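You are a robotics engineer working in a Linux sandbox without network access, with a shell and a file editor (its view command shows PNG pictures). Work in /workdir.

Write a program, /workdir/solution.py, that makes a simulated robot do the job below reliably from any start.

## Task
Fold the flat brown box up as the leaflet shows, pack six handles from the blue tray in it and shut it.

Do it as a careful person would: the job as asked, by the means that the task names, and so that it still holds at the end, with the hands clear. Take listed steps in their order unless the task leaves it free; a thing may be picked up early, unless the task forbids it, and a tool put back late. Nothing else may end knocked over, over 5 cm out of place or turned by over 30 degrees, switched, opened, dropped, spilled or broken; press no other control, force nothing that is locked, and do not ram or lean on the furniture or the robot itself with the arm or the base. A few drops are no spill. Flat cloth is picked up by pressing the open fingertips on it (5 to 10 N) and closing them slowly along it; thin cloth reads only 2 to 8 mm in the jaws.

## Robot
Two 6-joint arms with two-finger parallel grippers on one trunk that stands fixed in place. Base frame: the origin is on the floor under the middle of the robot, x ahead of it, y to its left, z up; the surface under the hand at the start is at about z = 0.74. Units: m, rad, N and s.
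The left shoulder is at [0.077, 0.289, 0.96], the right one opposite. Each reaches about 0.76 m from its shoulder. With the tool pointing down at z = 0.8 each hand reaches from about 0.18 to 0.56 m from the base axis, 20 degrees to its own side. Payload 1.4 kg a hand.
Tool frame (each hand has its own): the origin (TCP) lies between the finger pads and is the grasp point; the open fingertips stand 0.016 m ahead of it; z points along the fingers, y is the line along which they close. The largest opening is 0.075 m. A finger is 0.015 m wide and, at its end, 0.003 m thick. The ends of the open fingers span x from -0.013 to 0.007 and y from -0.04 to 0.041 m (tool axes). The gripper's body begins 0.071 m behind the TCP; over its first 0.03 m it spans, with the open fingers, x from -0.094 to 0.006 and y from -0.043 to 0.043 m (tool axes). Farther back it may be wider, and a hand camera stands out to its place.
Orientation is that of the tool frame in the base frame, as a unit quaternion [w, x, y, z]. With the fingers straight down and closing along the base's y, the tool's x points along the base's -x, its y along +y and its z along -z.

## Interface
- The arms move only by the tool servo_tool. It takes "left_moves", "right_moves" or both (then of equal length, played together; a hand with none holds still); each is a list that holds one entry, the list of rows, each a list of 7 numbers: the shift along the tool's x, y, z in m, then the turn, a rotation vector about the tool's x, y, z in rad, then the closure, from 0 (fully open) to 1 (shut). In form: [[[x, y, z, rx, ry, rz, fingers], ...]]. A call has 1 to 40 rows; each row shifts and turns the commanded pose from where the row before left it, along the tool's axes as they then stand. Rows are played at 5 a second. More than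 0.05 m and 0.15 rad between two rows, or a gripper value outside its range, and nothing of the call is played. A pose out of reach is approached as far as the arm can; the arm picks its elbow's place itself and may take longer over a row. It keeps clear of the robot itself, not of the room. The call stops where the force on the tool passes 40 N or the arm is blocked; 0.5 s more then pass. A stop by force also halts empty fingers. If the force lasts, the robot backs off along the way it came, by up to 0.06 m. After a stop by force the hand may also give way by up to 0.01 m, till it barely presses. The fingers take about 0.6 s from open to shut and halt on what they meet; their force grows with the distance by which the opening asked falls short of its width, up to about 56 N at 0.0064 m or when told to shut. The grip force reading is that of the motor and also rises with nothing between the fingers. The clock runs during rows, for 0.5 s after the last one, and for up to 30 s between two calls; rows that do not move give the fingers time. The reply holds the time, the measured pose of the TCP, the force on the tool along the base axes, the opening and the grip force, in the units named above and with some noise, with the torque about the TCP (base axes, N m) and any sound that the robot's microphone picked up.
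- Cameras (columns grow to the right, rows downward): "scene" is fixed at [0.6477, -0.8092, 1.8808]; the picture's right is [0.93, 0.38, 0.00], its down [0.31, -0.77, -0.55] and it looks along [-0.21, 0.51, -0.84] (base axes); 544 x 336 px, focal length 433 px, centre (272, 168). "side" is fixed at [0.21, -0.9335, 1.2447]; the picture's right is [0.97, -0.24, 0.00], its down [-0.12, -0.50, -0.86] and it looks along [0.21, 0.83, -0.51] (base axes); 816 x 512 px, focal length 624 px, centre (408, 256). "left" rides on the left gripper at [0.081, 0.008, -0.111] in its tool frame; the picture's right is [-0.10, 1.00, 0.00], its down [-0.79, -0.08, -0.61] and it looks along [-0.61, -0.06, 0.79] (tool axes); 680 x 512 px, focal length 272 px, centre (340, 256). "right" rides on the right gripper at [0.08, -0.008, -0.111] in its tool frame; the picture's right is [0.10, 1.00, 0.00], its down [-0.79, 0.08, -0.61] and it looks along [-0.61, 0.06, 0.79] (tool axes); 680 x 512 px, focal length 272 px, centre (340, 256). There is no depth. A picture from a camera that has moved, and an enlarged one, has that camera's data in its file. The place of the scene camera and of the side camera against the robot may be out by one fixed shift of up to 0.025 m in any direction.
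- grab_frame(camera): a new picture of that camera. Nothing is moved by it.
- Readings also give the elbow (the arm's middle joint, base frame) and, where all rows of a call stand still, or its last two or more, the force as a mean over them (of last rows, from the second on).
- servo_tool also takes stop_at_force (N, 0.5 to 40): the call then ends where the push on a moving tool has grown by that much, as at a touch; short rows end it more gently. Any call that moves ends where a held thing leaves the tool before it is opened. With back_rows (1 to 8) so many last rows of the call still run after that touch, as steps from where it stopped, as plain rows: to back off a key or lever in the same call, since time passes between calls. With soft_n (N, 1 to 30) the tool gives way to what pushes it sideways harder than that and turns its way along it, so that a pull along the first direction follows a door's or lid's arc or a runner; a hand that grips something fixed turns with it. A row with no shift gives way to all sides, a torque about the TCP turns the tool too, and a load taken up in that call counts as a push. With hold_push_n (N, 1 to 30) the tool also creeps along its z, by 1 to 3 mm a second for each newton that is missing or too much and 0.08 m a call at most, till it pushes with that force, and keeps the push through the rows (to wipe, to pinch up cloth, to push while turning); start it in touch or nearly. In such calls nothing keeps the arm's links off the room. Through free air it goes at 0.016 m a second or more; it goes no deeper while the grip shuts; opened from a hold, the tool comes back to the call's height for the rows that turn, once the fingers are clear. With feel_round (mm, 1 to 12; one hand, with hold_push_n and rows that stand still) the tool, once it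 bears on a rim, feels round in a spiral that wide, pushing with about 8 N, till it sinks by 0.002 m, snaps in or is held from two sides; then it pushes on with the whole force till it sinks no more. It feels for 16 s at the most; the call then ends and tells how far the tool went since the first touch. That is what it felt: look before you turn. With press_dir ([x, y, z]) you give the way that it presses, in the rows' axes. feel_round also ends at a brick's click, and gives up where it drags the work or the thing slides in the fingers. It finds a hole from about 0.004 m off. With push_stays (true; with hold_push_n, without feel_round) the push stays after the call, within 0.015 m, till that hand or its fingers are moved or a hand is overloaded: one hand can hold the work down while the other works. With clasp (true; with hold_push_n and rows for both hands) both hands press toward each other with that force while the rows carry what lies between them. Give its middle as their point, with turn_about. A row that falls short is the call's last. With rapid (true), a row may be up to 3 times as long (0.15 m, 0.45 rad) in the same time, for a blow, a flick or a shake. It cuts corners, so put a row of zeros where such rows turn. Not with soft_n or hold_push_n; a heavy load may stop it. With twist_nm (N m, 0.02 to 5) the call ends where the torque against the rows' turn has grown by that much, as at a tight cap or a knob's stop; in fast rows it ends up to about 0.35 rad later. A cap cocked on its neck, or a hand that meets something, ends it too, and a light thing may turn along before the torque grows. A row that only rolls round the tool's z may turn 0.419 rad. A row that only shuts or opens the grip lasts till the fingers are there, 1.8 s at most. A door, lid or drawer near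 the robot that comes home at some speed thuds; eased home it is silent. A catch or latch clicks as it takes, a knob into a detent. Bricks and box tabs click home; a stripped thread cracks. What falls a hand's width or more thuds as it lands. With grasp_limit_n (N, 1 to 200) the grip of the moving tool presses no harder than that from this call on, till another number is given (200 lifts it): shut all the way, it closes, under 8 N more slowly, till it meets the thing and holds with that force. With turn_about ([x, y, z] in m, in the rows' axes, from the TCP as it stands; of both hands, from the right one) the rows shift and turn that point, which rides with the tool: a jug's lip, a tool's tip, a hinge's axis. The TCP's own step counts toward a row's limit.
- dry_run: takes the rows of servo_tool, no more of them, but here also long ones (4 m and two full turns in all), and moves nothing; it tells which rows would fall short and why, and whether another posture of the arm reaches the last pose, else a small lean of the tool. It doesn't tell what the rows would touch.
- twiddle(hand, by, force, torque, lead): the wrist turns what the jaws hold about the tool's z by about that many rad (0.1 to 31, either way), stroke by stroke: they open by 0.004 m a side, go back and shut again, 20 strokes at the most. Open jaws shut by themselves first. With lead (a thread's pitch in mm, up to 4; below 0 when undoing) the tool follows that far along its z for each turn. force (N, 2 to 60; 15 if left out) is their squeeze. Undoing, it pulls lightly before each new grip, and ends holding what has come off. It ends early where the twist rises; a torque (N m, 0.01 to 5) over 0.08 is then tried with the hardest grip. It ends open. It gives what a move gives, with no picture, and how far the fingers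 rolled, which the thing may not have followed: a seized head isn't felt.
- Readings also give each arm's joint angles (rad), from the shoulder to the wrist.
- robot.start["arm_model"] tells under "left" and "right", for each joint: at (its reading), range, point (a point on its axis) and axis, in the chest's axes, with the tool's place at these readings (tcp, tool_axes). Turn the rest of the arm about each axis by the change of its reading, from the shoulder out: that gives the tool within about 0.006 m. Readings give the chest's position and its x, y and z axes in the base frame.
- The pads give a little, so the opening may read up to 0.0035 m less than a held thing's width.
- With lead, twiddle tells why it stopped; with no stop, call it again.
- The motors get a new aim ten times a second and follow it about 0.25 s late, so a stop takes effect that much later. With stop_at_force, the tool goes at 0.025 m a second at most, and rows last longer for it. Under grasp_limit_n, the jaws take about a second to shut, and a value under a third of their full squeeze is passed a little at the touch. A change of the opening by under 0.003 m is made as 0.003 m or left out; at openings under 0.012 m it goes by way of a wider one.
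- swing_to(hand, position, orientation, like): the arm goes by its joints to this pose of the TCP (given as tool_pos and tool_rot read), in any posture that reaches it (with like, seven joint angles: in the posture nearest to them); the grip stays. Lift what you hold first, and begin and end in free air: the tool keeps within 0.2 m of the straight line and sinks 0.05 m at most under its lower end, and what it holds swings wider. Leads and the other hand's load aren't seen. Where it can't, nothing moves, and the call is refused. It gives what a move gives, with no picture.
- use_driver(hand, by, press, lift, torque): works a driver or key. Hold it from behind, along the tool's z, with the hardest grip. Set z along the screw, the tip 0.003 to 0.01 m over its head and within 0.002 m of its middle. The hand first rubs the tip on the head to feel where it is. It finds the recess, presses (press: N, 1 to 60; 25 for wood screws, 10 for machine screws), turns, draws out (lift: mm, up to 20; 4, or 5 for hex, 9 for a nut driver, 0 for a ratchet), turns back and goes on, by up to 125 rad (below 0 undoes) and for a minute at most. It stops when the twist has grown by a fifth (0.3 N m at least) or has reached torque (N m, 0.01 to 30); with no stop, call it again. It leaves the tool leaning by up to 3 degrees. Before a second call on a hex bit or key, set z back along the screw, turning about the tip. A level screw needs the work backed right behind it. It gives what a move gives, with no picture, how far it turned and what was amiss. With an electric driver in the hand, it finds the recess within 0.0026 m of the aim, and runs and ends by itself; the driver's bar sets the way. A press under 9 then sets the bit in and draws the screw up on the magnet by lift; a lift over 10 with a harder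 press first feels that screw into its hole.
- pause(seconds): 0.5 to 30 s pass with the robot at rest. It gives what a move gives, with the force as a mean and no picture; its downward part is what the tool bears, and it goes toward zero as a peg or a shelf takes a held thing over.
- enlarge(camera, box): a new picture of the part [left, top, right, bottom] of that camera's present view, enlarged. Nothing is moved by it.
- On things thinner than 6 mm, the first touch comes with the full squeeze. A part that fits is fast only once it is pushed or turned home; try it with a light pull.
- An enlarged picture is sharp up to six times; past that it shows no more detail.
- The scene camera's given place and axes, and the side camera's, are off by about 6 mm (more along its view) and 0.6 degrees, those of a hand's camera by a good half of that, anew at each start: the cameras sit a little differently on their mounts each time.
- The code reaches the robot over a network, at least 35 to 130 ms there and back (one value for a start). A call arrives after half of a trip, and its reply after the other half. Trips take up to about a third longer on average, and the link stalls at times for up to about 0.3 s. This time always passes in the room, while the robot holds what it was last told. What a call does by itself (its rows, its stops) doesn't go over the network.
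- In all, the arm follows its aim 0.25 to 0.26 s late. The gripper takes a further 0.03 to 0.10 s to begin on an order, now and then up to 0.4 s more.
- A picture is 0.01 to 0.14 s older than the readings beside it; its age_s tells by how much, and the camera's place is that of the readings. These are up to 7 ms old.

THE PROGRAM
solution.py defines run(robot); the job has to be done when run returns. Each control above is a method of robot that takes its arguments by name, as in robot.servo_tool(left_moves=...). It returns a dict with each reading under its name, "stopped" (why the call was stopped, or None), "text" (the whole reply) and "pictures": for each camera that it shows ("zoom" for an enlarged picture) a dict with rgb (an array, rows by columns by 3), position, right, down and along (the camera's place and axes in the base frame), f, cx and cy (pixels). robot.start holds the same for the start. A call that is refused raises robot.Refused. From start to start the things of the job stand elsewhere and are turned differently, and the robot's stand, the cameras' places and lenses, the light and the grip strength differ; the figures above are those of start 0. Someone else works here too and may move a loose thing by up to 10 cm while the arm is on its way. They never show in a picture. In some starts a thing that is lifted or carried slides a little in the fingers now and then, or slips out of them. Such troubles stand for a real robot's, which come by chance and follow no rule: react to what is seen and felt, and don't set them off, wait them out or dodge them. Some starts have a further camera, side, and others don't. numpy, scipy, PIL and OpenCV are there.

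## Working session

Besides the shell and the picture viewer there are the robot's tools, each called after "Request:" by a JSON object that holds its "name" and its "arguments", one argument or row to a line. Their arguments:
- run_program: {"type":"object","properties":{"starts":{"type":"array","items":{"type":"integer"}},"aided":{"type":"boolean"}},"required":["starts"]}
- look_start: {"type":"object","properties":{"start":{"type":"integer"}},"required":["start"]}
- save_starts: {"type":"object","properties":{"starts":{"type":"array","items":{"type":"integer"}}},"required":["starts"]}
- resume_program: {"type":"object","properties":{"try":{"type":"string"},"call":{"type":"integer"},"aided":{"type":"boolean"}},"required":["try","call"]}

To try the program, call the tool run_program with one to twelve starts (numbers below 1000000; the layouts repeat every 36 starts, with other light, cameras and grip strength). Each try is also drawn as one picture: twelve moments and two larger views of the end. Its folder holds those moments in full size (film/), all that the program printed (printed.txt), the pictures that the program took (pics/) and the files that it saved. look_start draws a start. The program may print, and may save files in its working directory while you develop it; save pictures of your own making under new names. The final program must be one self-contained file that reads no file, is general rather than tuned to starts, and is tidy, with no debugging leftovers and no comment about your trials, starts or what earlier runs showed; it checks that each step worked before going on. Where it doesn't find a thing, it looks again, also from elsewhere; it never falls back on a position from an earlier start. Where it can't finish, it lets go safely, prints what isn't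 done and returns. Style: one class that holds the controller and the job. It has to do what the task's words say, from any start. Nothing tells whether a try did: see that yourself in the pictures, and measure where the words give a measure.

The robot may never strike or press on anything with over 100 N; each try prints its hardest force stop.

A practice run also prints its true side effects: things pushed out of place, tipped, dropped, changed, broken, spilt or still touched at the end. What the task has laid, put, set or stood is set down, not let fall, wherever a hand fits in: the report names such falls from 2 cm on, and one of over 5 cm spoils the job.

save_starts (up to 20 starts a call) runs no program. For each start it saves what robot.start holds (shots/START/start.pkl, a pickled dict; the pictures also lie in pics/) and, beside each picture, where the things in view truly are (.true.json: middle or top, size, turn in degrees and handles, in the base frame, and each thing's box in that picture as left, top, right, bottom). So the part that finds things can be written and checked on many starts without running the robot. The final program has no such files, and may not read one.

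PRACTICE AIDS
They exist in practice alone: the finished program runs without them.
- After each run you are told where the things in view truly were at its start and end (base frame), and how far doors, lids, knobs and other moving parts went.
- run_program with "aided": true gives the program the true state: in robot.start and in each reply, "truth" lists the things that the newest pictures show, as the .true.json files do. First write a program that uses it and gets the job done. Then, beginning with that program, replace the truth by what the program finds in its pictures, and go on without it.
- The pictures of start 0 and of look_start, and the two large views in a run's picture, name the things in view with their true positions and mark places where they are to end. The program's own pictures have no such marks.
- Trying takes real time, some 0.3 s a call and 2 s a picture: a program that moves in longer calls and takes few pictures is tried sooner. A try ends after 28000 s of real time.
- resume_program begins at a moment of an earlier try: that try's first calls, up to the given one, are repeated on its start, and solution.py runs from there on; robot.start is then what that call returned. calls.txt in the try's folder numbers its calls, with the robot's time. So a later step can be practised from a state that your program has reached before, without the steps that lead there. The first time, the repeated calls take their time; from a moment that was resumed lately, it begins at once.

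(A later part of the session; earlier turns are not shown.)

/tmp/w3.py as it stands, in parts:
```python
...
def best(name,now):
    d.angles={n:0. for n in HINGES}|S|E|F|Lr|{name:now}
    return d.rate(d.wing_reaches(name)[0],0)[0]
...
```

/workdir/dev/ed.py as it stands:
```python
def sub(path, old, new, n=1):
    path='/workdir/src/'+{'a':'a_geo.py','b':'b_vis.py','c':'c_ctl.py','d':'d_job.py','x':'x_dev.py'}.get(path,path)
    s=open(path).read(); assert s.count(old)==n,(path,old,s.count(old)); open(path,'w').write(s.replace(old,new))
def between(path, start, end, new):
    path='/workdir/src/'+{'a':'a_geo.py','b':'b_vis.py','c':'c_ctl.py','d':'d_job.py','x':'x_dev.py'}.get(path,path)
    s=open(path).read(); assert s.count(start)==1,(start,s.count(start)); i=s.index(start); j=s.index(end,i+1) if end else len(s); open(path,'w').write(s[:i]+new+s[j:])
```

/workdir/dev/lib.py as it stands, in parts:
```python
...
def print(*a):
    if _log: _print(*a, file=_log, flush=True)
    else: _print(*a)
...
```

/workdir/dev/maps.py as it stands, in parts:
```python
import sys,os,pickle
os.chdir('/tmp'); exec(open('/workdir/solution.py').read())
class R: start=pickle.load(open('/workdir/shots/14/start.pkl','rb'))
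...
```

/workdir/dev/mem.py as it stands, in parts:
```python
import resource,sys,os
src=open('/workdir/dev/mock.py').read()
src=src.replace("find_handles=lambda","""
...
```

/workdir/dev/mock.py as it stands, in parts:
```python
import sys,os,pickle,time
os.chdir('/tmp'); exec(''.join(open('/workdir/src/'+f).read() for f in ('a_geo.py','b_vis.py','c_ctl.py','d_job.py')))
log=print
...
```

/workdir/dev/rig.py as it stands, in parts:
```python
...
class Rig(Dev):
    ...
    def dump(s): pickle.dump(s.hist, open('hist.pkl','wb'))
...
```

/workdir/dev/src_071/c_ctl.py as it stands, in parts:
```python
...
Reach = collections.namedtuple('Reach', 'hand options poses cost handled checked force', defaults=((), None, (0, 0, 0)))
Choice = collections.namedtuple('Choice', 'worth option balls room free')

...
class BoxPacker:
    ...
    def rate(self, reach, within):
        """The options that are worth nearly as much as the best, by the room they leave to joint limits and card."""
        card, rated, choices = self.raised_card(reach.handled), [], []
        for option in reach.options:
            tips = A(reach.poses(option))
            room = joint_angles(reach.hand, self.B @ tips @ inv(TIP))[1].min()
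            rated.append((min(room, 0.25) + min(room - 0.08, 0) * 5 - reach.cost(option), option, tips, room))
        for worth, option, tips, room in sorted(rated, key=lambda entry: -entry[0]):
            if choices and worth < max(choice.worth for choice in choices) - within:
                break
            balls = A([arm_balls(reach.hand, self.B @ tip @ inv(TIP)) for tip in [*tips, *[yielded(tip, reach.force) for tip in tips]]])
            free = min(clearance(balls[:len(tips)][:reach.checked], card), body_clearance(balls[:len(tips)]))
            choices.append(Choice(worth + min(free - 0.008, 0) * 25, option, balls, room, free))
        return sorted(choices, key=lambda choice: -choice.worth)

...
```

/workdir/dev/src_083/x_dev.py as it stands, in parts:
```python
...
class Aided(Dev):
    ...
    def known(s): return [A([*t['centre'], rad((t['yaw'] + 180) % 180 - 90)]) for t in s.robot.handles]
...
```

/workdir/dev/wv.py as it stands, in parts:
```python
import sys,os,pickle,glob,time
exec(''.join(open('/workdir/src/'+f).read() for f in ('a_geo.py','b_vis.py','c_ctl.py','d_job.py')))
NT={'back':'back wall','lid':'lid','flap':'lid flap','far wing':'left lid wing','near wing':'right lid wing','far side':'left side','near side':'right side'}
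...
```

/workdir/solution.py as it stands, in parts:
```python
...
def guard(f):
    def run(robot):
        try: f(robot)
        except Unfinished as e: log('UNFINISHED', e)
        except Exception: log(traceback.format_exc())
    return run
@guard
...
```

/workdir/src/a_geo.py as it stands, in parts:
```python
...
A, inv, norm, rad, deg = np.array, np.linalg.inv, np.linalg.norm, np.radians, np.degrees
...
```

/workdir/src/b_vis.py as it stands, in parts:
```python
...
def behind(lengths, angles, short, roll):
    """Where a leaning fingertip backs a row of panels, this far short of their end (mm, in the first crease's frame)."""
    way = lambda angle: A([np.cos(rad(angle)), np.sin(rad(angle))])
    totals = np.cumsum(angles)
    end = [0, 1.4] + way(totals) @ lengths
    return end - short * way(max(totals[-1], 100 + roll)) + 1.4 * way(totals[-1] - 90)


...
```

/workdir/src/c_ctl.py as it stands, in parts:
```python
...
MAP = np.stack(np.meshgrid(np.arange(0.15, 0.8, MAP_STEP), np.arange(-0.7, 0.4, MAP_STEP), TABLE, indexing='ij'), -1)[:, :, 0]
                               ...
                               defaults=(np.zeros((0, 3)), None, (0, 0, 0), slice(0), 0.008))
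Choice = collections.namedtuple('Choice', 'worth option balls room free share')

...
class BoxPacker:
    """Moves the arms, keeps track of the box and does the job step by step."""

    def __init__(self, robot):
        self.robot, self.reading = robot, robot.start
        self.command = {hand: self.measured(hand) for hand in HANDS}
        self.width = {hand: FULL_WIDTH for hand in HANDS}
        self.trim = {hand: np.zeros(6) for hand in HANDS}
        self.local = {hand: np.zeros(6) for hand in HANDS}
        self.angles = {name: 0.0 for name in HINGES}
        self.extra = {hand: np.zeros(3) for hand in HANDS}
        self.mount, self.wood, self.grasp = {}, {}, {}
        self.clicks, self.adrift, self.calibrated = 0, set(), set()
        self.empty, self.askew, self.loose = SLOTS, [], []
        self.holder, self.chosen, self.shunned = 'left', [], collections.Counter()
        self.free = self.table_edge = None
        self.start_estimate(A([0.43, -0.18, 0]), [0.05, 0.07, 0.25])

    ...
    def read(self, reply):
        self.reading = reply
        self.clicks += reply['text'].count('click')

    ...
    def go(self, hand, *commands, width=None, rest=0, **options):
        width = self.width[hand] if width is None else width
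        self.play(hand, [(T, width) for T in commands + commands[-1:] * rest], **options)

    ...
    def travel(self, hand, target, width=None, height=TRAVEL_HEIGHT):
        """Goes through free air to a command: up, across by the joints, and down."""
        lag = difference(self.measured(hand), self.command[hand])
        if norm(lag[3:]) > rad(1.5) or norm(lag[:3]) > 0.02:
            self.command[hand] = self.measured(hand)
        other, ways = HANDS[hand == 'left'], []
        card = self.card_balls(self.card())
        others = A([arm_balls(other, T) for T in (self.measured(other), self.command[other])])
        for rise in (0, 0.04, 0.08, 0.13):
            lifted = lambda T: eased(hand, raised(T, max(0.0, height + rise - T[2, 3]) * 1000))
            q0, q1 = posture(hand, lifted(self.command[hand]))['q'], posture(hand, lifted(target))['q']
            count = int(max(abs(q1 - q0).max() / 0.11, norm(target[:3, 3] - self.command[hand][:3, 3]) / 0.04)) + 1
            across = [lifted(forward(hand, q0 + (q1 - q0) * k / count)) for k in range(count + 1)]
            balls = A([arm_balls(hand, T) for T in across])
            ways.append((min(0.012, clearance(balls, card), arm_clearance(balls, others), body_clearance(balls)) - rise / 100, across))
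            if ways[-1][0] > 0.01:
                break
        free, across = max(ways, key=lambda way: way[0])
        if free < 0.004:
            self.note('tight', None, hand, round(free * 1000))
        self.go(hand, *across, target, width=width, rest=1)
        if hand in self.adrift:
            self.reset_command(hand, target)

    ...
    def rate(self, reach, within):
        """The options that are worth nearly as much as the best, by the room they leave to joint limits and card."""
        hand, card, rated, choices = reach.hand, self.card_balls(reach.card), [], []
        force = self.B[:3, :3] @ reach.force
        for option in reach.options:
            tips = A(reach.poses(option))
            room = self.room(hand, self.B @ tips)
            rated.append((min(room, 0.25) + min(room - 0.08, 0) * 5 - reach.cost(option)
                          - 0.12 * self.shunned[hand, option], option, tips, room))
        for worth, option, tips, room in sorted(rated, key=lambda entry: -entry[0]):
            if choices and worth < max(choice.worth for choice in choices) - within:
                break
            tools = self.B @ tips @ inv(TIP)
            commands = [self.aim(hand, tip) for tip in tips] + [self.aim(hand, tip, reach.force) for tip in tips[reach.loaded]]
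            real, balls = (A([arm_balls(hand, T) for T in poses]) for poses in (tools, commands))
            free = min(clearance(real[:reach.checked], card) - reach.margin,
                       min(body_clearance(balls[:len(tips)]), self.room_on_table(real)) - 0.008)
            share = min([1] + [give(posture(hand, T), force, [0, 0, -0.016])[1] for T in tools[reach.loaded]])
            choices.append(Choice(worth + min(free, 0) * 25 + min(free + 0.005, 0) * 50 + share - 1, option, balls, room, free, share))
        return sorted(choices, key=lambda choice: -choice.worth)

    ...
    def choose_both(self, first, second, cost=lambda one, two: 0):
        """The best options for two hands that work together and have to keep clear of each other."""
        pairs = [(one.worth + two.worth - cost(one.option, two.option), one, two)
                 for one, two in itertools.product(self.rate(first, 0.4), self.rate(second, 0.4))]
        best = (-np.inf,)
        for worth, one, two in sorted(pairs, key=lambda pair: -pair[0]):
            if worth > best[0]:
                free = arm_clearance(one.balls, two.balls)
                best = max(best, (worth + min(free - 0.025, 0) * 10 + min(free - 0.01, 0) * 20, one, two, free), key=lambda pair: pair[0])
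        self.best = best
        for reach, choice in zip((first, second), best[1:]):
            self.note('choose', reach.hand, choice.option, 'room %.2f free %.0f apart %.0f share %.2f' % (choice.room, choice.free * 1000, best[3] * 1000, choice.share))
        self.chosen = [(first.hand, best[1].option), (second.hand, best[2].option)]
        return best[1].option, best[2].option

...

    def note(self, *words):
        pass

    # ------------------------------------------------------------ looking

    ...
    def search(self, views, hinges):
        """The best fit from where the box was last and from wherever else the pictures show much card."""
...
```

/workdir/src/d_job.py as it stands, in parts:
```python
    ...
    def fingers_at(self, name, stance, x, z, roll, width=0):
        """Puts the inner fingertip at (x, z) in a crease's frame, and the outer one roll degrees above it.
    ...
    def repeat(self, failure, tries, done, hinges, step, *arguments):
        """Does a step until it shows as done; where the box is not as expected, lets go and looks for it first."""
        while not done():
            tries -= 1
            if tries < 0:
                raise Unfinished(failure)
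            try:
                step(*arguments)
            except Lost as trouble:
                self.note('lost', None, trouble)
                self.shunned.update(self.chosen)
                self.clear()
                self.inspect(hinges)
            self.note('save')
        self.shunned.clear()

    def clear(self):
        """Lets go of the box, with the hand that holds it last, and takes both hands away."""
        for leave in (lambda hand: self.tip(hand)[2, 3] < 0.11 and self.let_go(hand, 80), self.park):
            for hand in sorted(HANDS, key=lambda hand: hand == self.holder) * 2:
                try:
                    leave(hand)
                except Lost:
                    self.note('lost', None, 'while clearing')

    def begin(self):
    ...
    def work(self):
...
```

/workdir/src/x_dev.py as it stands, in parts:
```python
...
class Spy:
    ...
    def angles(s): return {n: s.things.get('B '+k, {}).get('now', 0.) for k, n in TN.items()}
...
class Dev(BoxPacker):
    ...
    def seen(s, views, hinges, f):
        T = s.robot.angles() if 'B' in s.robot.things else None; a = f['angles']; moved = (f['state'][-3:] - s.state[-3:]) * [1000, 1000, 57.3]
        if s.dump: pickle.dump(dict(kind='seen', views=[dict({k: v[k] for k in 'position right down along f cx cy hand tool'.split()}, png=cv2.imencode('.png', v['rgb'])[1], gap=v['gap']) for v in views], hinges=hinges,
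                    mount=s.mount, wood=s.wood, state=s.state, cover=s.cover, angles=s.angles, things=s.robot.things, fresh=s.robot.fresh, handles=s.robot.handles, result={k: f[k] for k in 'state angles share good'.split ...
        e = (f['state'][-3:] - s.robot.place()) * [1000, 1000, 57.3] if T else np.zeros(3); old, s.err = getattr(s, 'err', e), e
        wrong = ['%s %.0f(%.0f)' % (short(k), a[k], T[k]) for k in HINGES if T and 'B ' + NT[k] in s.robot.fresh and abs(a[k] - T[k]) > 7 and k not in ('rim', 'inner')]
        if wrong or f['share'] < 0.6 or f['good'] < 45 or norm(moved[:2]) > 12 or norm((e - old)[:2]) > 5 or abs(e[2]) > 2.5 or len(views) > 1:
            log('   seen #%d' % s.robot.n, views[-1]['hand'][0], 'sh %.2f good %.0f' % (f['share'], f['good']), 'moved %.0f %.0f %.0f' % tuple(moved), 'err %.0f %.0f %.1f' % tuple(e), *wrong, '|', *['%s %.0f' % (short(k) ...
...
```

```bash
cd /workdir; cat > dev/strip.py <<'EOF'
import re,ast,sys
s=''.join(open('/workdir/src/'+f).read() for f in ('a_geo.py','b_vis.py','c_ctl.py','d_job.py'))
def sub(a,b):
    global s
    assert s.count(a)==1,(s.count(a),a); s=s.replace(a,b)
sub("        free, across = max(ways, key=lambda way: way[0])\n        if free < 0.004:\n            self.note('tight', None, hand, round(free * 1000))\n        self.go(hand, *across, target",
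    "        self.go(hand, *max(ways, key=lambda way: way[0])[1], target")
sub("                    self.note('lost', None, 'while clearing')\n","                    pass\n")
sub("        self.best = best\n        for reach, choice in zip((first, second), best[1:]):\n","")
sub("    def note(self, *words):\n        pass\n\n","")
sub("balls, room, free, share))","balls, room, free))"); sub("'worth option balls room free share'","'worth option balls room free'")
sub("                self.note('lost', None, trouble)\n","                print('Letting go and looking again: %s.' % trouble)\n")
s=re.sub(r"(?m)^ +self\.note\(.*\n","",s)
s+='''

def run(robot):
    BoxPacker(robot).work()
'''
assert 'note' not in s
ast.parse(s); open(sys.argv[1] if len(sys.argv)>1 else '/workdir/solution.py','w').write(s)
L=s.split('\n'); print(len(L),'lines;',[sum(len(l)>n for l in L) for n in (120,125,130,140)])
tree=ast.parse(s); names=re.findall(r'\w+',s)
import collections; c=collections.Counter(names)
for n in ast.walk(tree):
    if isinstance(n,(ast.FunctionDef,ast.ClassDef)) and c[n.name]<2 and n.name not in('run','__init__'): print('unused def',n.name)
    if isinstance(n,ast.FunctionDef):
        st={x.id for x in ast.walk(n) if isinstance(x,ast.Name) and isinstance(x.ctx,ast.Store)}|{a.arg for a in n.args.args}
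        ld={x.id for x in ast.walk(n) if isinstance(x,ast.Name) and isinstance(x.ctx,ast.Load)}
        if st-ld-{'_','self'}: print('unused in',n.name,st-ld-{'_','self'})
for n in tree.body:
    if isinstance(n,ast.Assign):
        for x in ast.walk(n):
            if isinstance(x,ast.Name) and isinstance(x.ctx,ast.Store) and c[x.id]<2: print('unused const',x.id)
for a in set(re.findall(r'self\.(\w+)',s)):
    if c[a]<2: print('attr',a)
EOF
python3 dev/strip.py /tmp/final.py; awk 'length>130 {print FILENAME":"FNR": "$0}' src/[a-d]_*.py | grep -v "self.note" | cut -c5-
```

```text
1808 lines; [106, 66, 45, 15]
a_geo.py:122:                   np.arcsin(np.clip(dot(z, cross(UP, out)), -1, 1)), np.arctan2(dot(cross(level, x), z), dot(level, x))], -1) - offsets
b_vis.py:152:     return dict(view, card=card, other=other, handle=np.where(hidden > 0, 0, grip), coarse=np.clip(1.5 * shrunk(card), -1, 1) * shrunk(1 - other))
b_vis.py:166:     return cv2.remap(plane.view(np.uint8) if plane.dtype == bool else plane, places, None, cv2.INTER_LINEAR, **border).reshape(uv.shape[:-1])
b_vis.py:229:     response = np.where(edges['outline'][:, None], np.maximum(step, np.minimum(shade, 0.55)), np.maximum(dark, np.minimum(shade, 0.9)))
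b_vis.py:339:         return cv2.fillConvexPoly(np.zeros((2 * half, 2 * half), np.uint8), outline - 8 * A([u - half, v - half], np.int32), 1, shift=3) > 0
b_vis.py:394:             change = np.linalg.solve(J.T @ (J * weight[:, None]) + np.diag(spread ** -2.0), J.T @ (weight * miss) - x / spread ** 2)
c_ctl.py:16: CALIBRATION = {'right': (((0, 0, 130), -UP, [-1, 0, 0]), ((0, -30, 100), [0.3, 0, -1], [0, -1, 0]), ((0, -30, 100), [0, 0.3, -1], [-0.3, 1, 0])),
c_ctl.py:34:                (16, 52, 86, -62, 1), (15, 55, 104, -62, 1), (14, 56, 123, -62, 1.6), (13, 56, 140, -62, 2), (14, 52, 154, -62, 2.5))
c_ctl.py:147:             stopped, short = self.reading['stopped'], re.search(r'\(row (\d+):.*short by ([\d.]+) m and ([\d.]+) rad', self.reading['text'])
c_ctl.py:159:             self.command[hand] = nudged(poses[row], back * min(1, max(shift / (norm(back[:3]) + 1e-6), turn / (norm(back[3:]) + 0.05))))
c_ctl.py:177:         return [nudged(self.command[hand], difference(target, self.command[hand]) * share) for share in (0.45, 0.72, 0.88, 0.96, 1)]
c_ctl.py:193:             ways.append((min(0.012, clearance(balls, card), arm_clearance(balls, others), body_clearance(balls)) - rise / 100, across))
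c_ctl.py:229:         self.play(hand, [(self.aim(hand, tip, force + self.extra[hand], at if through is None else through), width)] * 2, **options)
c_ctl.py:289:             choices.append(Choice(worth + min(free, 0) * 25 + min(free + 0.005, 0) * 50 + share - 1, option, balls, room, free, share))
c_ctl.py:306:                 best = max(best, (worth + min(free - 0.025, 0) * 10 + min(free - 0.01, 0) * 20, one, two, free), key=lambda pair: pair[0])
c_ctl.py:316:         The points in bearing will be pressed on, those in swept must be free for a finger (mm), and the arms need room for the reaches.
c_ctl.py:388:         return dict(found, hinges=hinges, shots=shots, score=sum(area_score(*shot, *box) + edge_score(*shot, *box, None, 2) for shot in shots))
c_ctl.py:426:         self.approach(hand, pose(mm(*point), rot(UP * rad(heading)) @ rot([0, -rad(pitch), 0]) @ axes(-UP, [-1, 0, 0])), FULL_WIDTH)
c_ctl.py:439:         """Looks for the box from high above, and from elsewhere if it is not found; both hands look once their errors are known."""
c_ctl.py:461:         for hand, x, y, pitch in (('right', 0.42, -0.38, 22), ('right', 0.32, -0.22, 0), ('right', 0.42, -0.2, 22), ('left', 0.40, 0.08, 12)):
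c_ctl.py:472:         free = cv2.morphologyEx(seen['brown'].astype(np.uint8), cv2.MORPH_CLOSE, np.ones((3, 3))) | (MAP[..., 0] < self.table_edge + 0.03)
d_job.py:84:                      np.vstack([self.card(FRONT if 'front' in walls else walls, **angles) for angles in sweep or [{}]]), 2, force, slice(1))
d_job.py:96:         self.angles[option[0]] = 88.5 if self.clicks and 'side' in option[0] else 90  # a side wall that leans in would catch a wing
d_job.py:121:             tips = along(at(self.choose(Reach('right', (0, 12, 24, 36), lambda pitch: along(at(pitch)), lambda pitch: pitch / 200))))
d_job.py:204:             self.follow('right', *finger(*behind((37,), (a,), 0, -100), 0, 40), 40, crease @ A([-np.sin(rad(a)), 0, np.cos(rad(a))]) * force, 3)
d_job.py:235:                      lambda option: abs(option[0][2] - leans[0]) / 400 + option[1] / 120 + np.interp(ends[0] - option[2], (0, 7, 17, 77), (0, 0.1, 0.4, 0.7)),
d_job.py:254:             bent = lambda angle: {hinge: np.interp(angle, [start, start + 40], [self.angles[hinge], held[hinge]]) for hinge in held}
d_job.py:255:             turn = lambda a, b, step: [self.aim('right', at(angle, **bent(angle)), twisting.force) for angle in np.r_[a:b:step, b]]
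d_job.py:328:             self.push_front(stance, front, 9, 7, np.interp(front, [18, 60], [15, 25]), np.interp(front, [20, 90], [-42, -36]), 1.5)
d_job.py:338:         return [*self.front_reaches(((60, 70, -40), (-15, 73, -36, 40), (-31, 40, -22, 38)), (9, 20, 32, 45), card=self.card(FRONT), force=(0, -6, -6)),
d_job.py:339:                 self.reach('left', 'front', (10,), (0, -12, 12, -20), ((-28, 16, 0, 30), (-8, 9, 0, 10), (-8, 60, -10, 10)), card=self.card(FRONT))]
d_job.py:376:         """Squeezes the doubled front wall till its tabs stand over their slots; a slackening grip then draws them down into them."""
d_job.py:416:         place, way = self.fingers_at('back', stance, *behind((48.2, 181.7), (back, lid), short, roll), roll), rad(back + lid - slant)
d_job.py:420:         return [self.reach('right', 'back', (0,), (0, -12, 12, -22), ((258, 8, -42), (222, 5, -42), (190, 65, -52), (75, 110, -62), (-60, 140, -55)), checked=1, force=(0, 2, 0)),
d_job.py:443:         self.go('right', *[self.aim('right', at(x, z, -52)[0]) for x, z in ((5, 66), (30, 58), (60, 48), (110, 60), (170, 90), (215, 120))], rest=1)
d_job.py:452:         keys = [(*behind((48.2, 142.3, 12), (back * share, lid * share, self.angles['flap']), 0, -100), 0) for share in (1, 0.85, 0.7, 0.55, 0.4, 0.25)]
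d_job.py:455:         stance, side = self.choose_both(self.reach('right', 'back', (0,), (0, -12, 12, -24, 24, -36, 36), keys, checked=1), pinning)
d_job.py:490:         x, z = behind((48.2, 142.3, length), (90, lid, flap), 0, -100) + off * A([np.sin(rad(90 + lid + flap)), -np.cos(rad(90 + lid + flap))])
d_job.py:593:         ways = [(handle[3] + np.pi * k, turn, pitch) for k in (-1, 0, 1) for turn in (0, -12, 12) for pitch in (0, 12, 24, 35, 43)]
d_job.py:596:         return Reach(hand, ways, lambda way: [tip(way), raised(tip(way), 55)], lambda way: way[2] / 400 + abs(way[1]) / 300 + across, self.card())
d_job.py:600:         return Reach(hand, pitches, lambda pitch: [tip(pitch), raised(tip(pitch), 60)], lambda pitch: abs(pitch - pitches[0]) / 200, self.card())
d_job.py:612:                 put = self.rate(self.put_reach(hand, slot, [p for p in (pitch, pitch - 12, pitch + 12) if p == pitch or -1 < p < 37]), 0)[0]
d_job.py:679:         for hand, x, y, pitch in (('left', 0.42, 0.14, 15), ('left', 0.31, 0.14, 0), ('left', 0.44, 0.3, 20), ('right', 0.42, -0.25, 15),
d_job.py:684:             found = [handle for handle in find_handles(view, C) if not self.in_box(handle) and handle[0] < 0.75 and abs(handle[1]) < 0.6]
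d_job.py:736:         self.repeat('the front wall is not locked', 5, lambda: self.angles['front'] > 80 and self.clicks, FRONT[:3], self.roll_front)
d_job.py:743:             self.repeat('the %s does not stay in' % name, 6, lambda: self.angles[name] > least, PANELS[name]['chain'], self.fold_wing, name)
```

```bash
cd /workdir; cat > dev/wrap.py <<'EOF'
import tokenize,io,ast
W=120
def wrap(s):
    before=ast.dump(ast.parse(s)); skip=set()
    while True:
        L=s.split('\n'); long=[i for i,l in enumerate(L) if len(l)>W and l not in skip]
        if not long: break
        i=long[0]; line=L[i]; stack=[]; cands=[]; prev=None; lam=[]
        for t in tokenize.generate_tokens(io.StringIO(s).readline):
            if t.start[0]>i+1: break
            if t.start[0]==i+1 and prev and prev.end[0]==i+1 and stack and t.type not in (tokenize.NL,tokenize.NEWLINE,tokenize.COMMENT) and t.start[1]>prev.end[1]:
                kind=0 if t.string=='for' else 0.2 if prev.string==',' else 0.3 if t.string=='if' else 0.7 if t.string in('+','-','and','or','else','|','&') else 1.3 if t.string in('*','@','/') else None
                if prev.string==',' and (stack[-1][2] or lam): kind=None
                if kind is not None: cands.append((len(stack),kind,t.start[1],prev.end[1],stack[-1][1]+1,list(stack)))
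            if t.type==tokenize.OP and t.string in '([{': stack.append([t.start[0],t.start[1],False])
            elif t.type==tokenize.OP and t.string in ')]}': stack.pop()
            elif t.string=='for' and stack: stack[-1][2]=True
            elif t.string=='in' and stack: stack[-1][2]=False
            elif t.string=='lambda': lam.append(1)
            elif t.string==':' and lam: lam.pop()
            if t.type not in (tokenize.NL,tokenize.COMMENT): prev=t
        def score(c):
            depth,kind,at,end,indent,_=c; rest=indent+len(line)-at
            return depth+kind+(end>W)*50+(rest>W)*2.5+max(0,indent-60)/40+abs(end-rest)/150+(len(line)-at<14)*0.8+(rest>len(line)-4)*50
        best=min(cands,key=score,default=None)
        if best is None or score(best)>20: skip.add(line); continue
        _,_,at,end,indent,st=best
        L[i:i+1]=[line[:end],' '*indent+line[at:]]
        opened=[b for b in stack if b[0]==i+1 and b[1]>=at]
        j=i+2
        while opened and len(L[j])-len(L[j].lstrip())>opened[0][1]: L[j]=L[j][at-indent:]; j+=1
        s='\n'.join(L)
    assert ast.dump(ast.parse(s))==before
    for l in skip: print('LONG',len(l),l)
    return s
EOF
python3 - <<'EOF'
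import sys; sys.path.insert(0,'/workdir/dev')
from ed import *
p='/workdir/dev/strip.py'; t=open(p).read(); t=t.replace("ast.parse(s); open(","sys.path.insert(0,'/workdir/dev'); from wrap import wrap; s=wrap(s); open("); open(p,'w').write(t)
sub('d', "        self.angles[option[0]] = 88.5 if self.clicks and 'side' in option[0] else 90  # a side wall that leans in would catch a wing\n",
 "        # A side wall of the finished tray stays as it is left, and would catch a wing if it leant in.\n        self.angles[option[0]] = 88.5 if self.clicks and 'side' in option[0] else 90\n".replace('finished tray','locked box'))
sub('c', """            stopped, short = self.reading['stopped'], re.search(r'\\(row (\\d+):.*short by ([\\d.]+) m and ([\\d.]+) rad', self.reading['text'])
""", """            stopped = self.reading['stopped']
            short = re.search(r'\\(row (\\d+):.*short by ([\\d.]+) m and ([\\d.]+) rad', self.reading['text'])
""")
sub('d', "        place, way = self.fingers_at('back', stance, *behind((48.2, 181.7), (back, lid), short, roll), roll), rad(back + lid - slant)\n",
 "        place = self.fingers_at('back', stance, *behind((48.2, 181.7), (back, lid), short, roll), roll)\n        way = rad(back + lid - slant)\n")
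sub('d', "        x, z = behind((48.2, 142.3, length), (90, lid, flap), 0, -100) + off * A([np.sin(rad(90 + lid + flap)), -np.cos(rad(90 + lid + flap))])\n",
 "        total = rad(90 + lid + flap)\n        x, z = behind((48.2, 142.3, length), (90, lid, flap), 0, -100) + off * A([np.sin(total), -np.cos(total)])\n")
sub('c', """        free = cv2.morphologyEx(seen['brown'].astype(np.uint8), cv2.MORPH_CLOSE, np.ones((3, 3))) | (MAP[..., 0] < self.table_edge + 0.03)
""", """        free = cv2.morphologyEx(seen['brown'].astype(np.uint8), cv2.MORPH_CLOSE, np.ones((3, 3)))
        free |= MAP[..., 0] < self.table_edge + 0.03
""")
sub('b', """        return cv2.fillConvexPoly(np.zeros((2 * half, 2 * half), np.uint8), outline - 8 * A([u - half, v - half], np.int32), 1, shift=3) > 0
""", """        outline -= 8 * A([u - half, v - half], np.int32)
        return cv2.fillConvexPoly(np.zeros((2 * half, 2 * half), np.uint8), outline, 1, shift=3) > 0
""")
sub('b', """    return cv2.remap(plane.view(np.uint8) if plane.dtype == bool else plane, places, None, cv2.INTER_LINEAR, **border).reshape(uv.shape[:-1])
""", """    plane = plane.view(np.uint8) if plane.dtype == bool else plane
    return cv2.remap(plane, places, None, cv2.INTER_LINEAR, **border).reshape(uv.shape[:-1])
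""")
sub('c', """        The points in bearing will be pressed on, those in swept must be free for a finger (mm), and the arms need room for the reaches.
""", """        The points in bearing will be pressed on, those in swept must be free for a finger (mm),
        and the arms need room for the reaches.
""")
sub('c', '"""Looks for the box from high above, and from elsewhere if it is not found; both hands look once their errors are known."""', '"""Looks for the box from high above with each hand that can, and from elsewhere if it is not found."""')
sub('d', '"""Squeezes the doubled front wall till its tabs stand over their slots; a slackening grip then draws them down into them."""', '"""Squeezes the doubled front wall till its tabs stand over their slots; a slackening grip draws them in."""')
EOF
python3 dev/strip.py /tmp/final.py
```

```text
LONG 125 # Where a tab may be pinched (on the flat blank, mm), a way along its crease, and how far the fingers may lean from that way.
LONG 125     """For each edge in view: how it moves with the state and the hinges, its miss, its clearness, its worth and its kind."""
LONG 121         """The hand that suits a handle and its place best, how it takes the handle and its pitch when laying it down."""
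LONG 127         """The ways to pinch a tab, with the jaws turned ahead of it by one of the leads, and to turn it to one of the ends."""
LONG 121         """The left hand tips the box, so that the right one gets under the lid and can fold it up with the back wall."""
LONG 125         """The left hand bends the flap in, which also pushes the box back against the right hand, and both lower the lid."""
LONG 121     """Where a leaning fingertip backs a row of panels, this far short of their end (mm, in the first crease's frame)."""
LONG 123         """One step with the shut fingers behind the lid, short of the flap's end; a slanted push also draws it outward."""
LONG 125         """The left hand holds the blank down, while a right finger lifts a side wall by its edge and folds it right over."""
LONG 122         """One finger stands on the base, the other one grips the flat wall's edge, and a roll of the hand bends it up."""
LONG 121     """How far the joints' commands lead while the hand pushes at a lever from the TCP, and the share that is allowed."""
1902 lines; [11, 1, 0, 0]
```

```bash
cd /workdir; python3 - <<'EOF'
import sys; sys.path.insert(0,'/workdir/dev')
from ed import *
sub('c',"# Where a tab may be pinched (on the flat blank, mm), a way along its crease, and how far the fingers may lean from that way.","# Where a tab may be pinched (on the flat blank, mm), a way along its crease, and the fingers' leans from that way.")
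sub('b',"For each edge in view: how it moves with the state and the hinges, its miss, its clearness, its worth and its kind.","For each edge in view: how it moves with the state and the hinges, and its miss, clearness, worth and kind.")
sub('d',"The hand that suits a handle and its place best, how it takes the handle and its pitch when laying it down.","The hand that suits a handle and its place best, how it takes it, and its pitch when laying it down.")
sub('d',"The ways to pinch a tab, with the jaws turned ahead of it by one of the leads, and to turn it to one of the ends.","The ways to pinch a tab, with the jaws turned ahead of it by a lead, and to turn it to one of the ends.")
sub('d',"The left hand tips the box, so that the right one gets under the lid and can fold it up with the back wall.","The left hand tips the box, so that the right one gets under the lid and folds it up with the back wall.")
sub('d',"The left hand bends the flap in, which also pushes the box back against the right hand, and both lower the lid.","The left hand bends the flap in, which pushes the box against the right hand, and both lower the lid.")
sub('b',"Where a leaning fingertip backs a row of panels, this far short of their end (mm, in the first crease's frame).","Where a leaning fingertip backs a row of panels, this far short of their end (mm, first crease's frame).")
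sub('d',"One step with the shut fingers behind the lid, short of the flap's end; a slanted push also draws it outward.","One step with the shut fingers behind the lid, short of the flap's end; a slanted push draws it outward.")
sub('d',"The left hand holds the blank down, while a right finger lifts a side wall by its edge and folds it right over.","The left hand holds the blank down, while a right finger lifts a side wall's edge and folds it over.")
sub('d',"One finger stands on the base, the other one grips the flat wall's edge, and a roll of the hand bends it up.","One finger stands on the base, the other grips the flat wall's edge, and a roll of the hand bends it up.")
sub('a',"How far the joints' commands lead while the hand pushes at a lever from the TCP, and the share that is allowed.","How far the joints' commands lead while the hand pushes at a lever from the TCP, and the share allowed.")
EOF
python3 dev/strip.py /workdir/solution.py; sed "s#exec(''.join(open('/workdir/src/'+f).read() for f in ('a_geo.py','b_vis.py','c_ctl.py','d_job.py')))#exec(open('/workdir/solution.py').read())#" dev/mock.py > dev/mockf.py; (OMP_NUM_THREADS=1 timeout 200 python3 dev/mockf.py "[2]" > /tmp/m2.txt 2>&1 &); OMP_NUM_THREADS=1 DO="d.work()" timeout 200 python3 dev/mockf.py "[5]"; sleep 2; cat /tmp/m2.txt; grep -n "#" solution.py | grep -v -- "-----" | cut -c1-150; sed -n 1060,1110p solution.py
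```

```text
1902 lines; [0, 0, 0, 0]
5 [ 430. -170.    0.]
The box is folded, holds the six handles and is shut.
   calls 457 rows 3147 pics 102 43 s
2 [ 499. -175.  -13.]
   calls 507 rows 3487 pics 118 39 s
90:LEAST_SLACK = 0.016  # nearer to full stretch, the readings no longer tell where the hand is
92:MOST_GIVE = (0.1, 0.26)  # a command that lies much farther from the tool (m, rad) counts as a blocked arm
152:# An arm's errors: the offsets of its six joint readings, and a shift of the whole arm.
260:# How far each kind of panel may be folded, and the step in which it is searched.
264:# The rim's and the inner wall's angles on their way from flat to doubled over.
650:# Where the box is best within the arms' reach (x, y, turn): for the work on its walls, on its lid and on its near wing.
654:# How far across itself an edge is sought in each round of a fit (pixels), and from where the whole box is seen.
664:# Where a tab may be pinched (on the flat blank, mm), a way along its crease, and the fingers' leans from that way.
670:# Rolling the inner wall over: the inner fingertip's x and z, the roll, the outer one's x, and the push inward and down.
675:# Sliding down under the lid to its crease: the back wall's and the lid's angle, the way gone, the roll and the push.
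680:# Standing the back wall up: the fingertips' x, z and roll, and their push inward and up.
684:# Spreading the fingers behind the lid: the upper fingertip's x and z, the roll and the opening.
686:# Lowering the lid: its angle, and the push ahead and down.
688:# Tucking the flap in: the lid's and the flap's angle; the flap is bent in farthest while its edge passes the rim.
692:# The ways in which a hand may do a step: for each option its tip poses and its cost. The hand has to clear these points
693:# of card in its first poses (in all, if checked is None), and pushes with about this force in the loaded ones.
1234:        # A side wall of the locked box stays as it is left, and would catch a wing if it leant in.
1296:        level = -3.3 if far else -2.2  # the pressing arm bends, which lifts the finger that is farther from the robot
        self.local.update({view['hand']: found['state'][6 * k:6 * k + 6] for k, view in enumerate(views)})
        self.state, self.cover, self.angles = found['state'][-21:], found['cover'][-21:, -21:], found['angles']

    def look(self, hand, hinges=(), reaches=CLOSE):
        """Corrects the box's place and its hinges' angles by a picture from where the hand is."""
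        views, before = [self.picture(hand)], self.state[-3:].copy()
        self.accept(views, self.interpret(views, before, hinges, reaches))
        if norm((self.state[-3:] - before) * [1, 1, 0.15]) > 0.03 and reaches == CLOSE:
            raise Lost('the box has moved')

    def view_from(self, hand, point, heading, pitch):
        """A picture with the fingertips at a point (box frame, mm), leaning toward a heading."""
        self.park(HANDS[hand == 'left'])
        self.approach(hand, pose(mm(*point), rot(UP * rad(heading)) @ rot([0, -rad(pitch), 0]) @ axes(-UP, [-1, 0, 0])),
                      FULL_WIDTH)
        return self.picture(hand)

    def search(self, views, hinges):
        """The best fit from where the box was last and from wherever else the pictures show much card."""
        last = self.state[-3:]
        fits = [self.interpret(views, last, hinges, ROUGH)]
        if fits[0]['share'] < 0.8 or fits[0]['good'] < 100:
            places = scan_places(list(zip(views, self.cameras(views))), self.card(), last[2])
            fits += [self.interpret(views, place, hinges, ROUGH) for place in places]
        return max(fits, key=lambda found: found['score'] - norm((found['state'][-3:] - last) * [60, 60, 15]))

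    def inspect(self, hinges):
        """Looks for the box from high above with each hand that can, and from elsewhere if it is not found."""
        for shift in ((0, 0, 0), (20, -90, 0), (50, 80, 0)):
            views = [self.view_from(hand, np.add(point, shift), *lean) for hand, point, *lean in VANTAGES
                     if hand == 'right' or hand in self.calibrated]
            self.doubt(6, 3)
            try:
                return self.accept(views, self.search(views, hinges))
            except Lost:
                hinges = [name for name in HINGES if name in hinges or self.angles[name] > 5]
        raise Unfinished('the box is not found')

    def overlook(self, hand, x, y, pitch):
        """A picture from high above, and the camera's pose."""
        self.travel(hand, eased(hand, pose([x, y, TABLE + 0.22], rot([0, -rad(pitch), 0]) @ axes(-UP, [-1, 0, 0]))),
                    FULL_WIDTH)
        view = self.picture(hand)
        return view, self.cameras([view])[0]

    def survey(self):
        """Maps how far each spot of the table is from the things that stand on it, and finds the table's near edge."""
        seen = {key: np.zeros(MAP.shape[:2], bool) for key in ('brown', 'blue', 'wood')}
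        base = move(self.B, mm(*itertools.product((-60, -30, 0, 30, 60), (-50, -25, 0, 25), (3,))))
        self.park('left')
        for hand, x, y, pitch in (('right', 0.42, -0.38, 22), ('right', 0.32, -0.22, 0),
```

Request:
{"name": "run_program", "arguments": {
  "starts": [20,21,22,23,24,25,26,27,28,29,30,31],
  "aided": false
}}

```text
start 20: the program ran to its end; ended at 1272 s after 656 calls; force stops 0; side effects: none; picture: runs/118_start20/film.png
truly, at the start (base frame, m): flat brown box middle [0.384, -0.086, 0.741], turned 170.0 degrees; handle middle [0.444, 0.278, 0.757], turned -84.0 degrees; flat brown box inside top [0.383, -0.087, 0.743], turned 170.0 degrees; handle middle [0.455, 0.207, 0.757], turned -76.0 degrees; handle middle [0.371, 0.193, 0.757], turned -87.0 degrees; handle middle [0.36, 0.264, 0.757], turned -77.0 degrees; handle middle [0.528, 0.291, 0.757], turned -73.0 degrees; handle middle [0.539, 0.22, 0.757], turned -83.0 degrees; flat brown box right front ear middle [0.292, 0.034, 0.741], turned to -0.0 degrees (shut 90.0, open 0.0); flat brown box right side middle [0.275, -0.067, 0.741], turned to 0.0 degrees (shut 90.0, open 0.0); flat brown box front wall middle [0.401, 0.014, 0.741], turned to -0.0 degrees (shut 90.0, open 0.0); flat brown box wall top middle [0.406, 0.041, 0.741], turned to -0.0 degrees (shut 90.0, open 0.0); flat brown box inner wall middle [0.41, 0.067, 0.741], turned to 0.0 degrees (shut 90.0, open 0.0); flat brown box right back ear middle [0.258, -0.165, 0.741], turned to 0.0 degrees (shut 90.0, open 0.0); flat brown box back wall middle [0.366, -0.185, 0.741], turned to -0.0 degrees (shut 90.0, open 0.0); blue tray middle [0.449, 0.242, 0.746], turned -81.0 degrees
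truly, at the end (base frame, m): flat brown box middle [0.412, -0.107, 0.741], turned 158.0 degrees; handle middle [0.425, -0.157, 0.756], turned -113.0 degrees; flat brown box inside top [0.411, -0.109, 0.743], turned 158.0 degrees; handle middle [0.387, -0.058, 0.756], turned -114.0 degrees; handle middle [0.372, -0.095, 0.756], turned -110.0 degrees; flat brown box right back ear middle [0.329, -0.153, 0.766], turned to 89.4 degrees (shut 90.0, open 0.0); flat brown box back wall middle [0.383, -0.18, 0.766], turned to 87.2 degrees (shut 90.0, open 0.0); blue tray middle [0.449, 0.242, 0.746], turned -81.0 degrees; flat brown box left back ear middle [0.44, -0.198, 0.766], turned to 89.4 degrees (shut 90.0, open 0.0); flat brown box lid middle [0.409, -0.114, 0.793], turned to 90.2 degrees (shut 90.0, open 0.0); bare sleeve middle [0.325, -0.567, 0.748], turned 78.0 degrees; flat brown box right lid wing middle [0.333, -0.08, 0.775], turned to 87.7 degrees (shut 90.0, open 0.0); flat brown box right side middle [0.331, -0.075, 0.766], turned to 88.9 degrees (shut 90.0, open 0.0); bare sleeve middle [0.385, -0.562, 0.748], turned -82.0 degrees; flat brown box left lid wing middle [0.487, -0.141, 0.775], turned to 87.6 degrees (shut 90.0, open 0.0); flat brown box left side middle [0.493, -0.139, 0.766], turned to 88.9 degrees (shut 90.0, open 0.0)
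truly, parts that move: flat brown box right front ear turns from 90 (shut) to 0 (open) degrees: -0 at the start, -8.4 to 156.7 on the way, 89.6 at the end; flat brown box right side turns from 90 (shut) to 0 (open) degrees: 0 at the start, 0 to 140.3 on the way, 88.9 at the end; flat brown box front wall turns from 90 (shut) to 0 (open) degrees: -0 at the start, -0.5 to 91.1 on the way, 89.5 at the end; flat brown box wall top turns from 90 (shut) to 0 (open) degrees: -0 at the start, -0.2 to 97.9 on the way, 81 at the end; flat brown box inner wall turns from 90 (shut) to 0 (open) degrees: 0 at the start, 0 to 108.5 on the way, 98 at the end; flat brown box right back ear turns from 90 (shut) to 0 (open) degrees: 0 at the start, -8.7 to 156.8 on the way, 89.4 at the end; flat brown box back wall turns from 90 (shut) to 0 (open) degrees: -0 at the start, -0.2 to 90.6 on the way, 87.2 at the end; flat brown box right lid wing turns from 90 (shut) to 0 (open) degrees: 0 at the start, 0 to 150 on the way, 87.7 at the end
The box is folded, holds the six handles and is shut.

start 21: the program ran to its end; ended at 1395 s after 710 calls; force stops 0; side effects: none; picture: runs/118_start21/film.png
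truly, at the start (base frame, m): flat brown box middle [0.489, -0.175, 0.741], turned 177.0 degrees; handle middle [0.607, 0.187, 0.757], turned -103.0 degrees; flat brown box inside top [0.488, -0.177, 0.743], turned 177.0 degrees; handle middle [0.595, 0.116, 0.757], turned -95.0 degrees; handle middle [0.691, 0.173, 0.757], turned -92.0 degrees; handle middle [0.523, 0.202, 0.757], turned -96.0 degrees; handle middle [0.511, 0.131, 0.757], turned -106.0 degrees; handle middle [0.678, 0.102, 0.757], turned -102.0 degrees; flat brown box right front ear middle [0.384, -0.067, 0.741], turned to -0.0 degrees (shut 90.0, open 0.0); flat brown box right side middle [0.378, -0.169, 0.741], turned to -0.0 degrees (shut 90.0, open 0.0); flat brown box right back ear middle [0.372, -0.269, 0.741], turned to 0.0 degrees (shut 90.0, open 0.0); blue tray middle [0.601, 0.152, 0.746], turned -100.0 degrees; flat brown box inner wall middle [0.498, -0.02, 0.741], turned to 0.0 degrees (shut 90.0, open 0.0); flat brown box front wall middle [0.494, -0.075, 0.741], turned to -0.0 degrees (shut 90.0, open 0.0); flat brown box wall top middle [0.496, -0.047, 0.741], turned to -0.0 degrees (shut 90.0, open 0.0); flat brown box back wall middle [0.483, -0.276, 0.741], turned to -0.0 degrees (shut 90.0, open 0.0)
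truly, at the end (base frame, m): flat brown box middle [0.424, -0.128, 0.741], turned 158.0 degrees; handle middle [0.437, -0.177, 0.756], turned -110.0 degrees; flat brown box inside top [0.424, -0.129, 0.743], turned 158.0 degrees; handle middle [0.47, -0.107, 0.756], turned -111.0 degrees; handle middle [0.454, -0.143, 0.756], turned -114.0 degrees; handle middle [0.372, -0.158, 0.756], turned -113.0 degrees; handle middle [0.41, -0.086, 0.756], turned -112.0 degrees; handle middle [0.385, -0.117, 0.756], turned -110.0 degrees; flat brown box right back ear middle [0.341, -0.173, 0.766], turned to 89.4 degrees (shut 90.0, open 0.0); flat brown box back wall middle [0.395, -0.2, 0.766], turned to 87.1 degrees (shut 90.0, open 0.0); flat brown box left back ear middle [0.452, -0.219, 0.766], turned to 89.4 degrees (shut 90.0, open 0.0); flat brown box lid middle [0.422, -0.135, 0.793], turned to 90.0 degrees (shut 90.0, open 0.0); flat brown box right lid wing middle [0.347, -0.1, 0.775], turned to 90.2 degrees (shut 90.0, open 0.0); flat brown box right side middle [0.344, -0.094, 0.766], turned to 88.9 degrees (shut 90.0, open 0.0); flat brown box left lid wing middle [0.5, -0.163, 0.775], turned to 87.5 degrees (shut 90.0, open 0.0); flat brown box left side middle [0.505, -0.161, 0.766], turned to 88.9 degrees (shut 90.0, open 0.0)
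truly, parts that move: flat brown box right front ear turns from 90 (shut) to 0 (open) degrees: -0 at the start, -8.4 to 157 on the way, 89.6 at the end; flat brown box right side turns from 90 (shut) to 0 (open) degrees: -0 at the start, -0 to 138.6 on the way, 88.9 at the end; flat brown box right back ear turns from 90 (shut) to 0 (open) degrees: 0 at the start, -8.4 to 157.7 on the way, 89.4 at the end; flat brown box inner wall turns from 90 (shut) to 0 (open) degrees: 0 at the start, 0 to 107.7 on the way, 97 at the end; flat brown box front wall turns from 90 (shut) to 0 (open) degrees: -0 at the start, -2.9 to 91.4 on the way, 89.4 at the end; flat brown box wall top turns from 90 (shut) to 0 (open) degrees: -0 at the start, -0.1 to 98.9 on the way, 82.1 at the end; flat brown box back wall turns from 90 (shut) to 0 (open) degrees: -0 at the start, -0.9 to 90.6 on the way, 87.1 at the end; flat brown box right lid wing turns from 90 (shut) to 0 (open) degrees: 0 at the start, 0 to 154.8 on the way, 90.2 at the end
The box is folded, holds the six handles and is shut.

start 22: the program ran to its end; ended at 1276 s after 624 calls; force stops 0; side effects: none; picture: runs/118_start22/film.png
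truly, at the start (base frame, m): flat brown box middle [0.37, -0.198, 0.741], turned -164.0 degrees; handle middle [0.309, 0.176, 0.757], turned -79.0 degrees; flat brown box inside top [0.371, -0.2, 0.743], turned -164.0 degrees; handle middle [0.402, 0.115, 0.757], turned -78.0 degrees; handle middle [0.317, 0.105, 0.757], turned -89.0 degrees; handle middle [0.393, 0.186, 0.757], turned -86.0 degrees; handle middle [0.486, 0.125, 0.757], turned -85.0 degrees; handle middle [0.477, 0.196, 0.757], turned -75.0 degrees; blue tray middle [0.397, 0.15, 0.746], turned -83.0 degrees; flat brown box front wall middle [0.343, -0.101, 0.741], turned to -0.0 degrees (shut 90.0, open 0.0); flat brown box wall top middle [0.335, -0.075, 0.741], turned to -0.0 degrees (shut 90.0, open 0.0); flat brown box right front ear middle [0.236, -0.13, 0.741], turned to -0.0 degrees (shut 90.0, open 0.0); flat brown box inner wall middle [0.328, -0.049, 0.741], turned to 0.0 degrees (shut 90.0, open 0.0); flat brown box right side middle [0.264, -0.228, 0.741], turned to 0.0 degrees (shut 90.0, open 0.0); flat brown box left front ear middle [0.449, -0.069, 0.741], turned to -0.0 degrees (shut 90.0, open 0.0); flat brown box left side middle [0.477, -0.168, 0.741], turned to 0.0 degrees (shut 90.0, open 0.0)
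truly, at the end (base frame, m): flat brown box middle [0.417, -0.12, 0.741], turned 156.0 degrees; handle middle [0.43, -0.17, 0.756], turned -114.0 degrees; flat brown box inside top [0.416, -0.121, 0.743], turned 156.0 degrees; handle middle [0.459, -0.099, 0.756], turned -113.0 degrees; handle middle [0.446, -0.134, 0.756], turned -113.0 degrees; handle middle [0.36, -0.14, 0.756], turned -113.0 degrees; handle middle [0.395, -0.07, 0.756], turned -113.0 degrees; handle middle [0.379, -0.106, 0.756], turned -113.0 degrees; flat brown box right back ear middle [0.332, -0.162, 0.766], turned to 89.5 degrees (shut 90.0, open 0.0); flat brown box back wall middle [0.385, -0.191, 0.766], turned to 87.2 degrees (shut 90.0, open 0.0); blue tray middle [0.397, 0.15, 0.746], turned -83.0 degrees; flat brown box left back ear middle [0.442, -0.211, 0.766], turned to 89.5 degrees (shut 90.0, open 0.0); flat brown box lid middle [0.414, -0.126, 0.792], turned to 90.6 degrees (shut 90.0, open 0.0); flat brown box right lid wing middle [0.34, -0.089, 0.774], turned to 87.6 degrees (shut 90.0, open 0.0); flat brown box right side middle [0.338, -0.084, 0.766], turned to 89.0 degrees (shut 90.0, open 0.0); flat brown box left lid wing middle [0.491, -0.157, 0.774], turned to 87.6 degrees (shut 90.0, open 0.0)
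truly, parts that move: flat brown box front wall turns from 90 (shut) to 0 (open) degrees: -0 at the start, -0 to 91.4 on the way, 89.5 at the end; flat brown box wall top turns from 90 (shut) to 0 (open) degrees: -0 at the start, -0.2 to 98.6 on the way, 81.1 at the end; flat brown box right front ear turns from 90 (shut) to 0 (open) degrees: -0 at the start, -6.9 to 156.7 on the way, 89.6 at the end; flat brown box inner wall turns from 90 (shut) to 0 (open) degrees: 0 at the start, 0 to 107.9 on the way, 98 at the end; flat brown box right side turns from 90 (shut) to 0 (open) degrees: 0 at the start, 0 to 139.5 on the way, 89 at the end; flat brown box left front ear turns from 90 (shut) to 0 (open) degrees: -0 at the start, -1.1 to 147.9 on the way, 89.6 at the end; flat brown box left side turns from 90 (shut) to 0 (open) degrees: 0 at the start, 0 to 139.2 on the way, 88.8 at the end; flat brown box right back ear turns from 90 (shut) to 0 (open) degrees: 0 at the start, -7.1 to 156.5 on the way, 89.5 at the end
The box is folded, holds the six handles and is shut.

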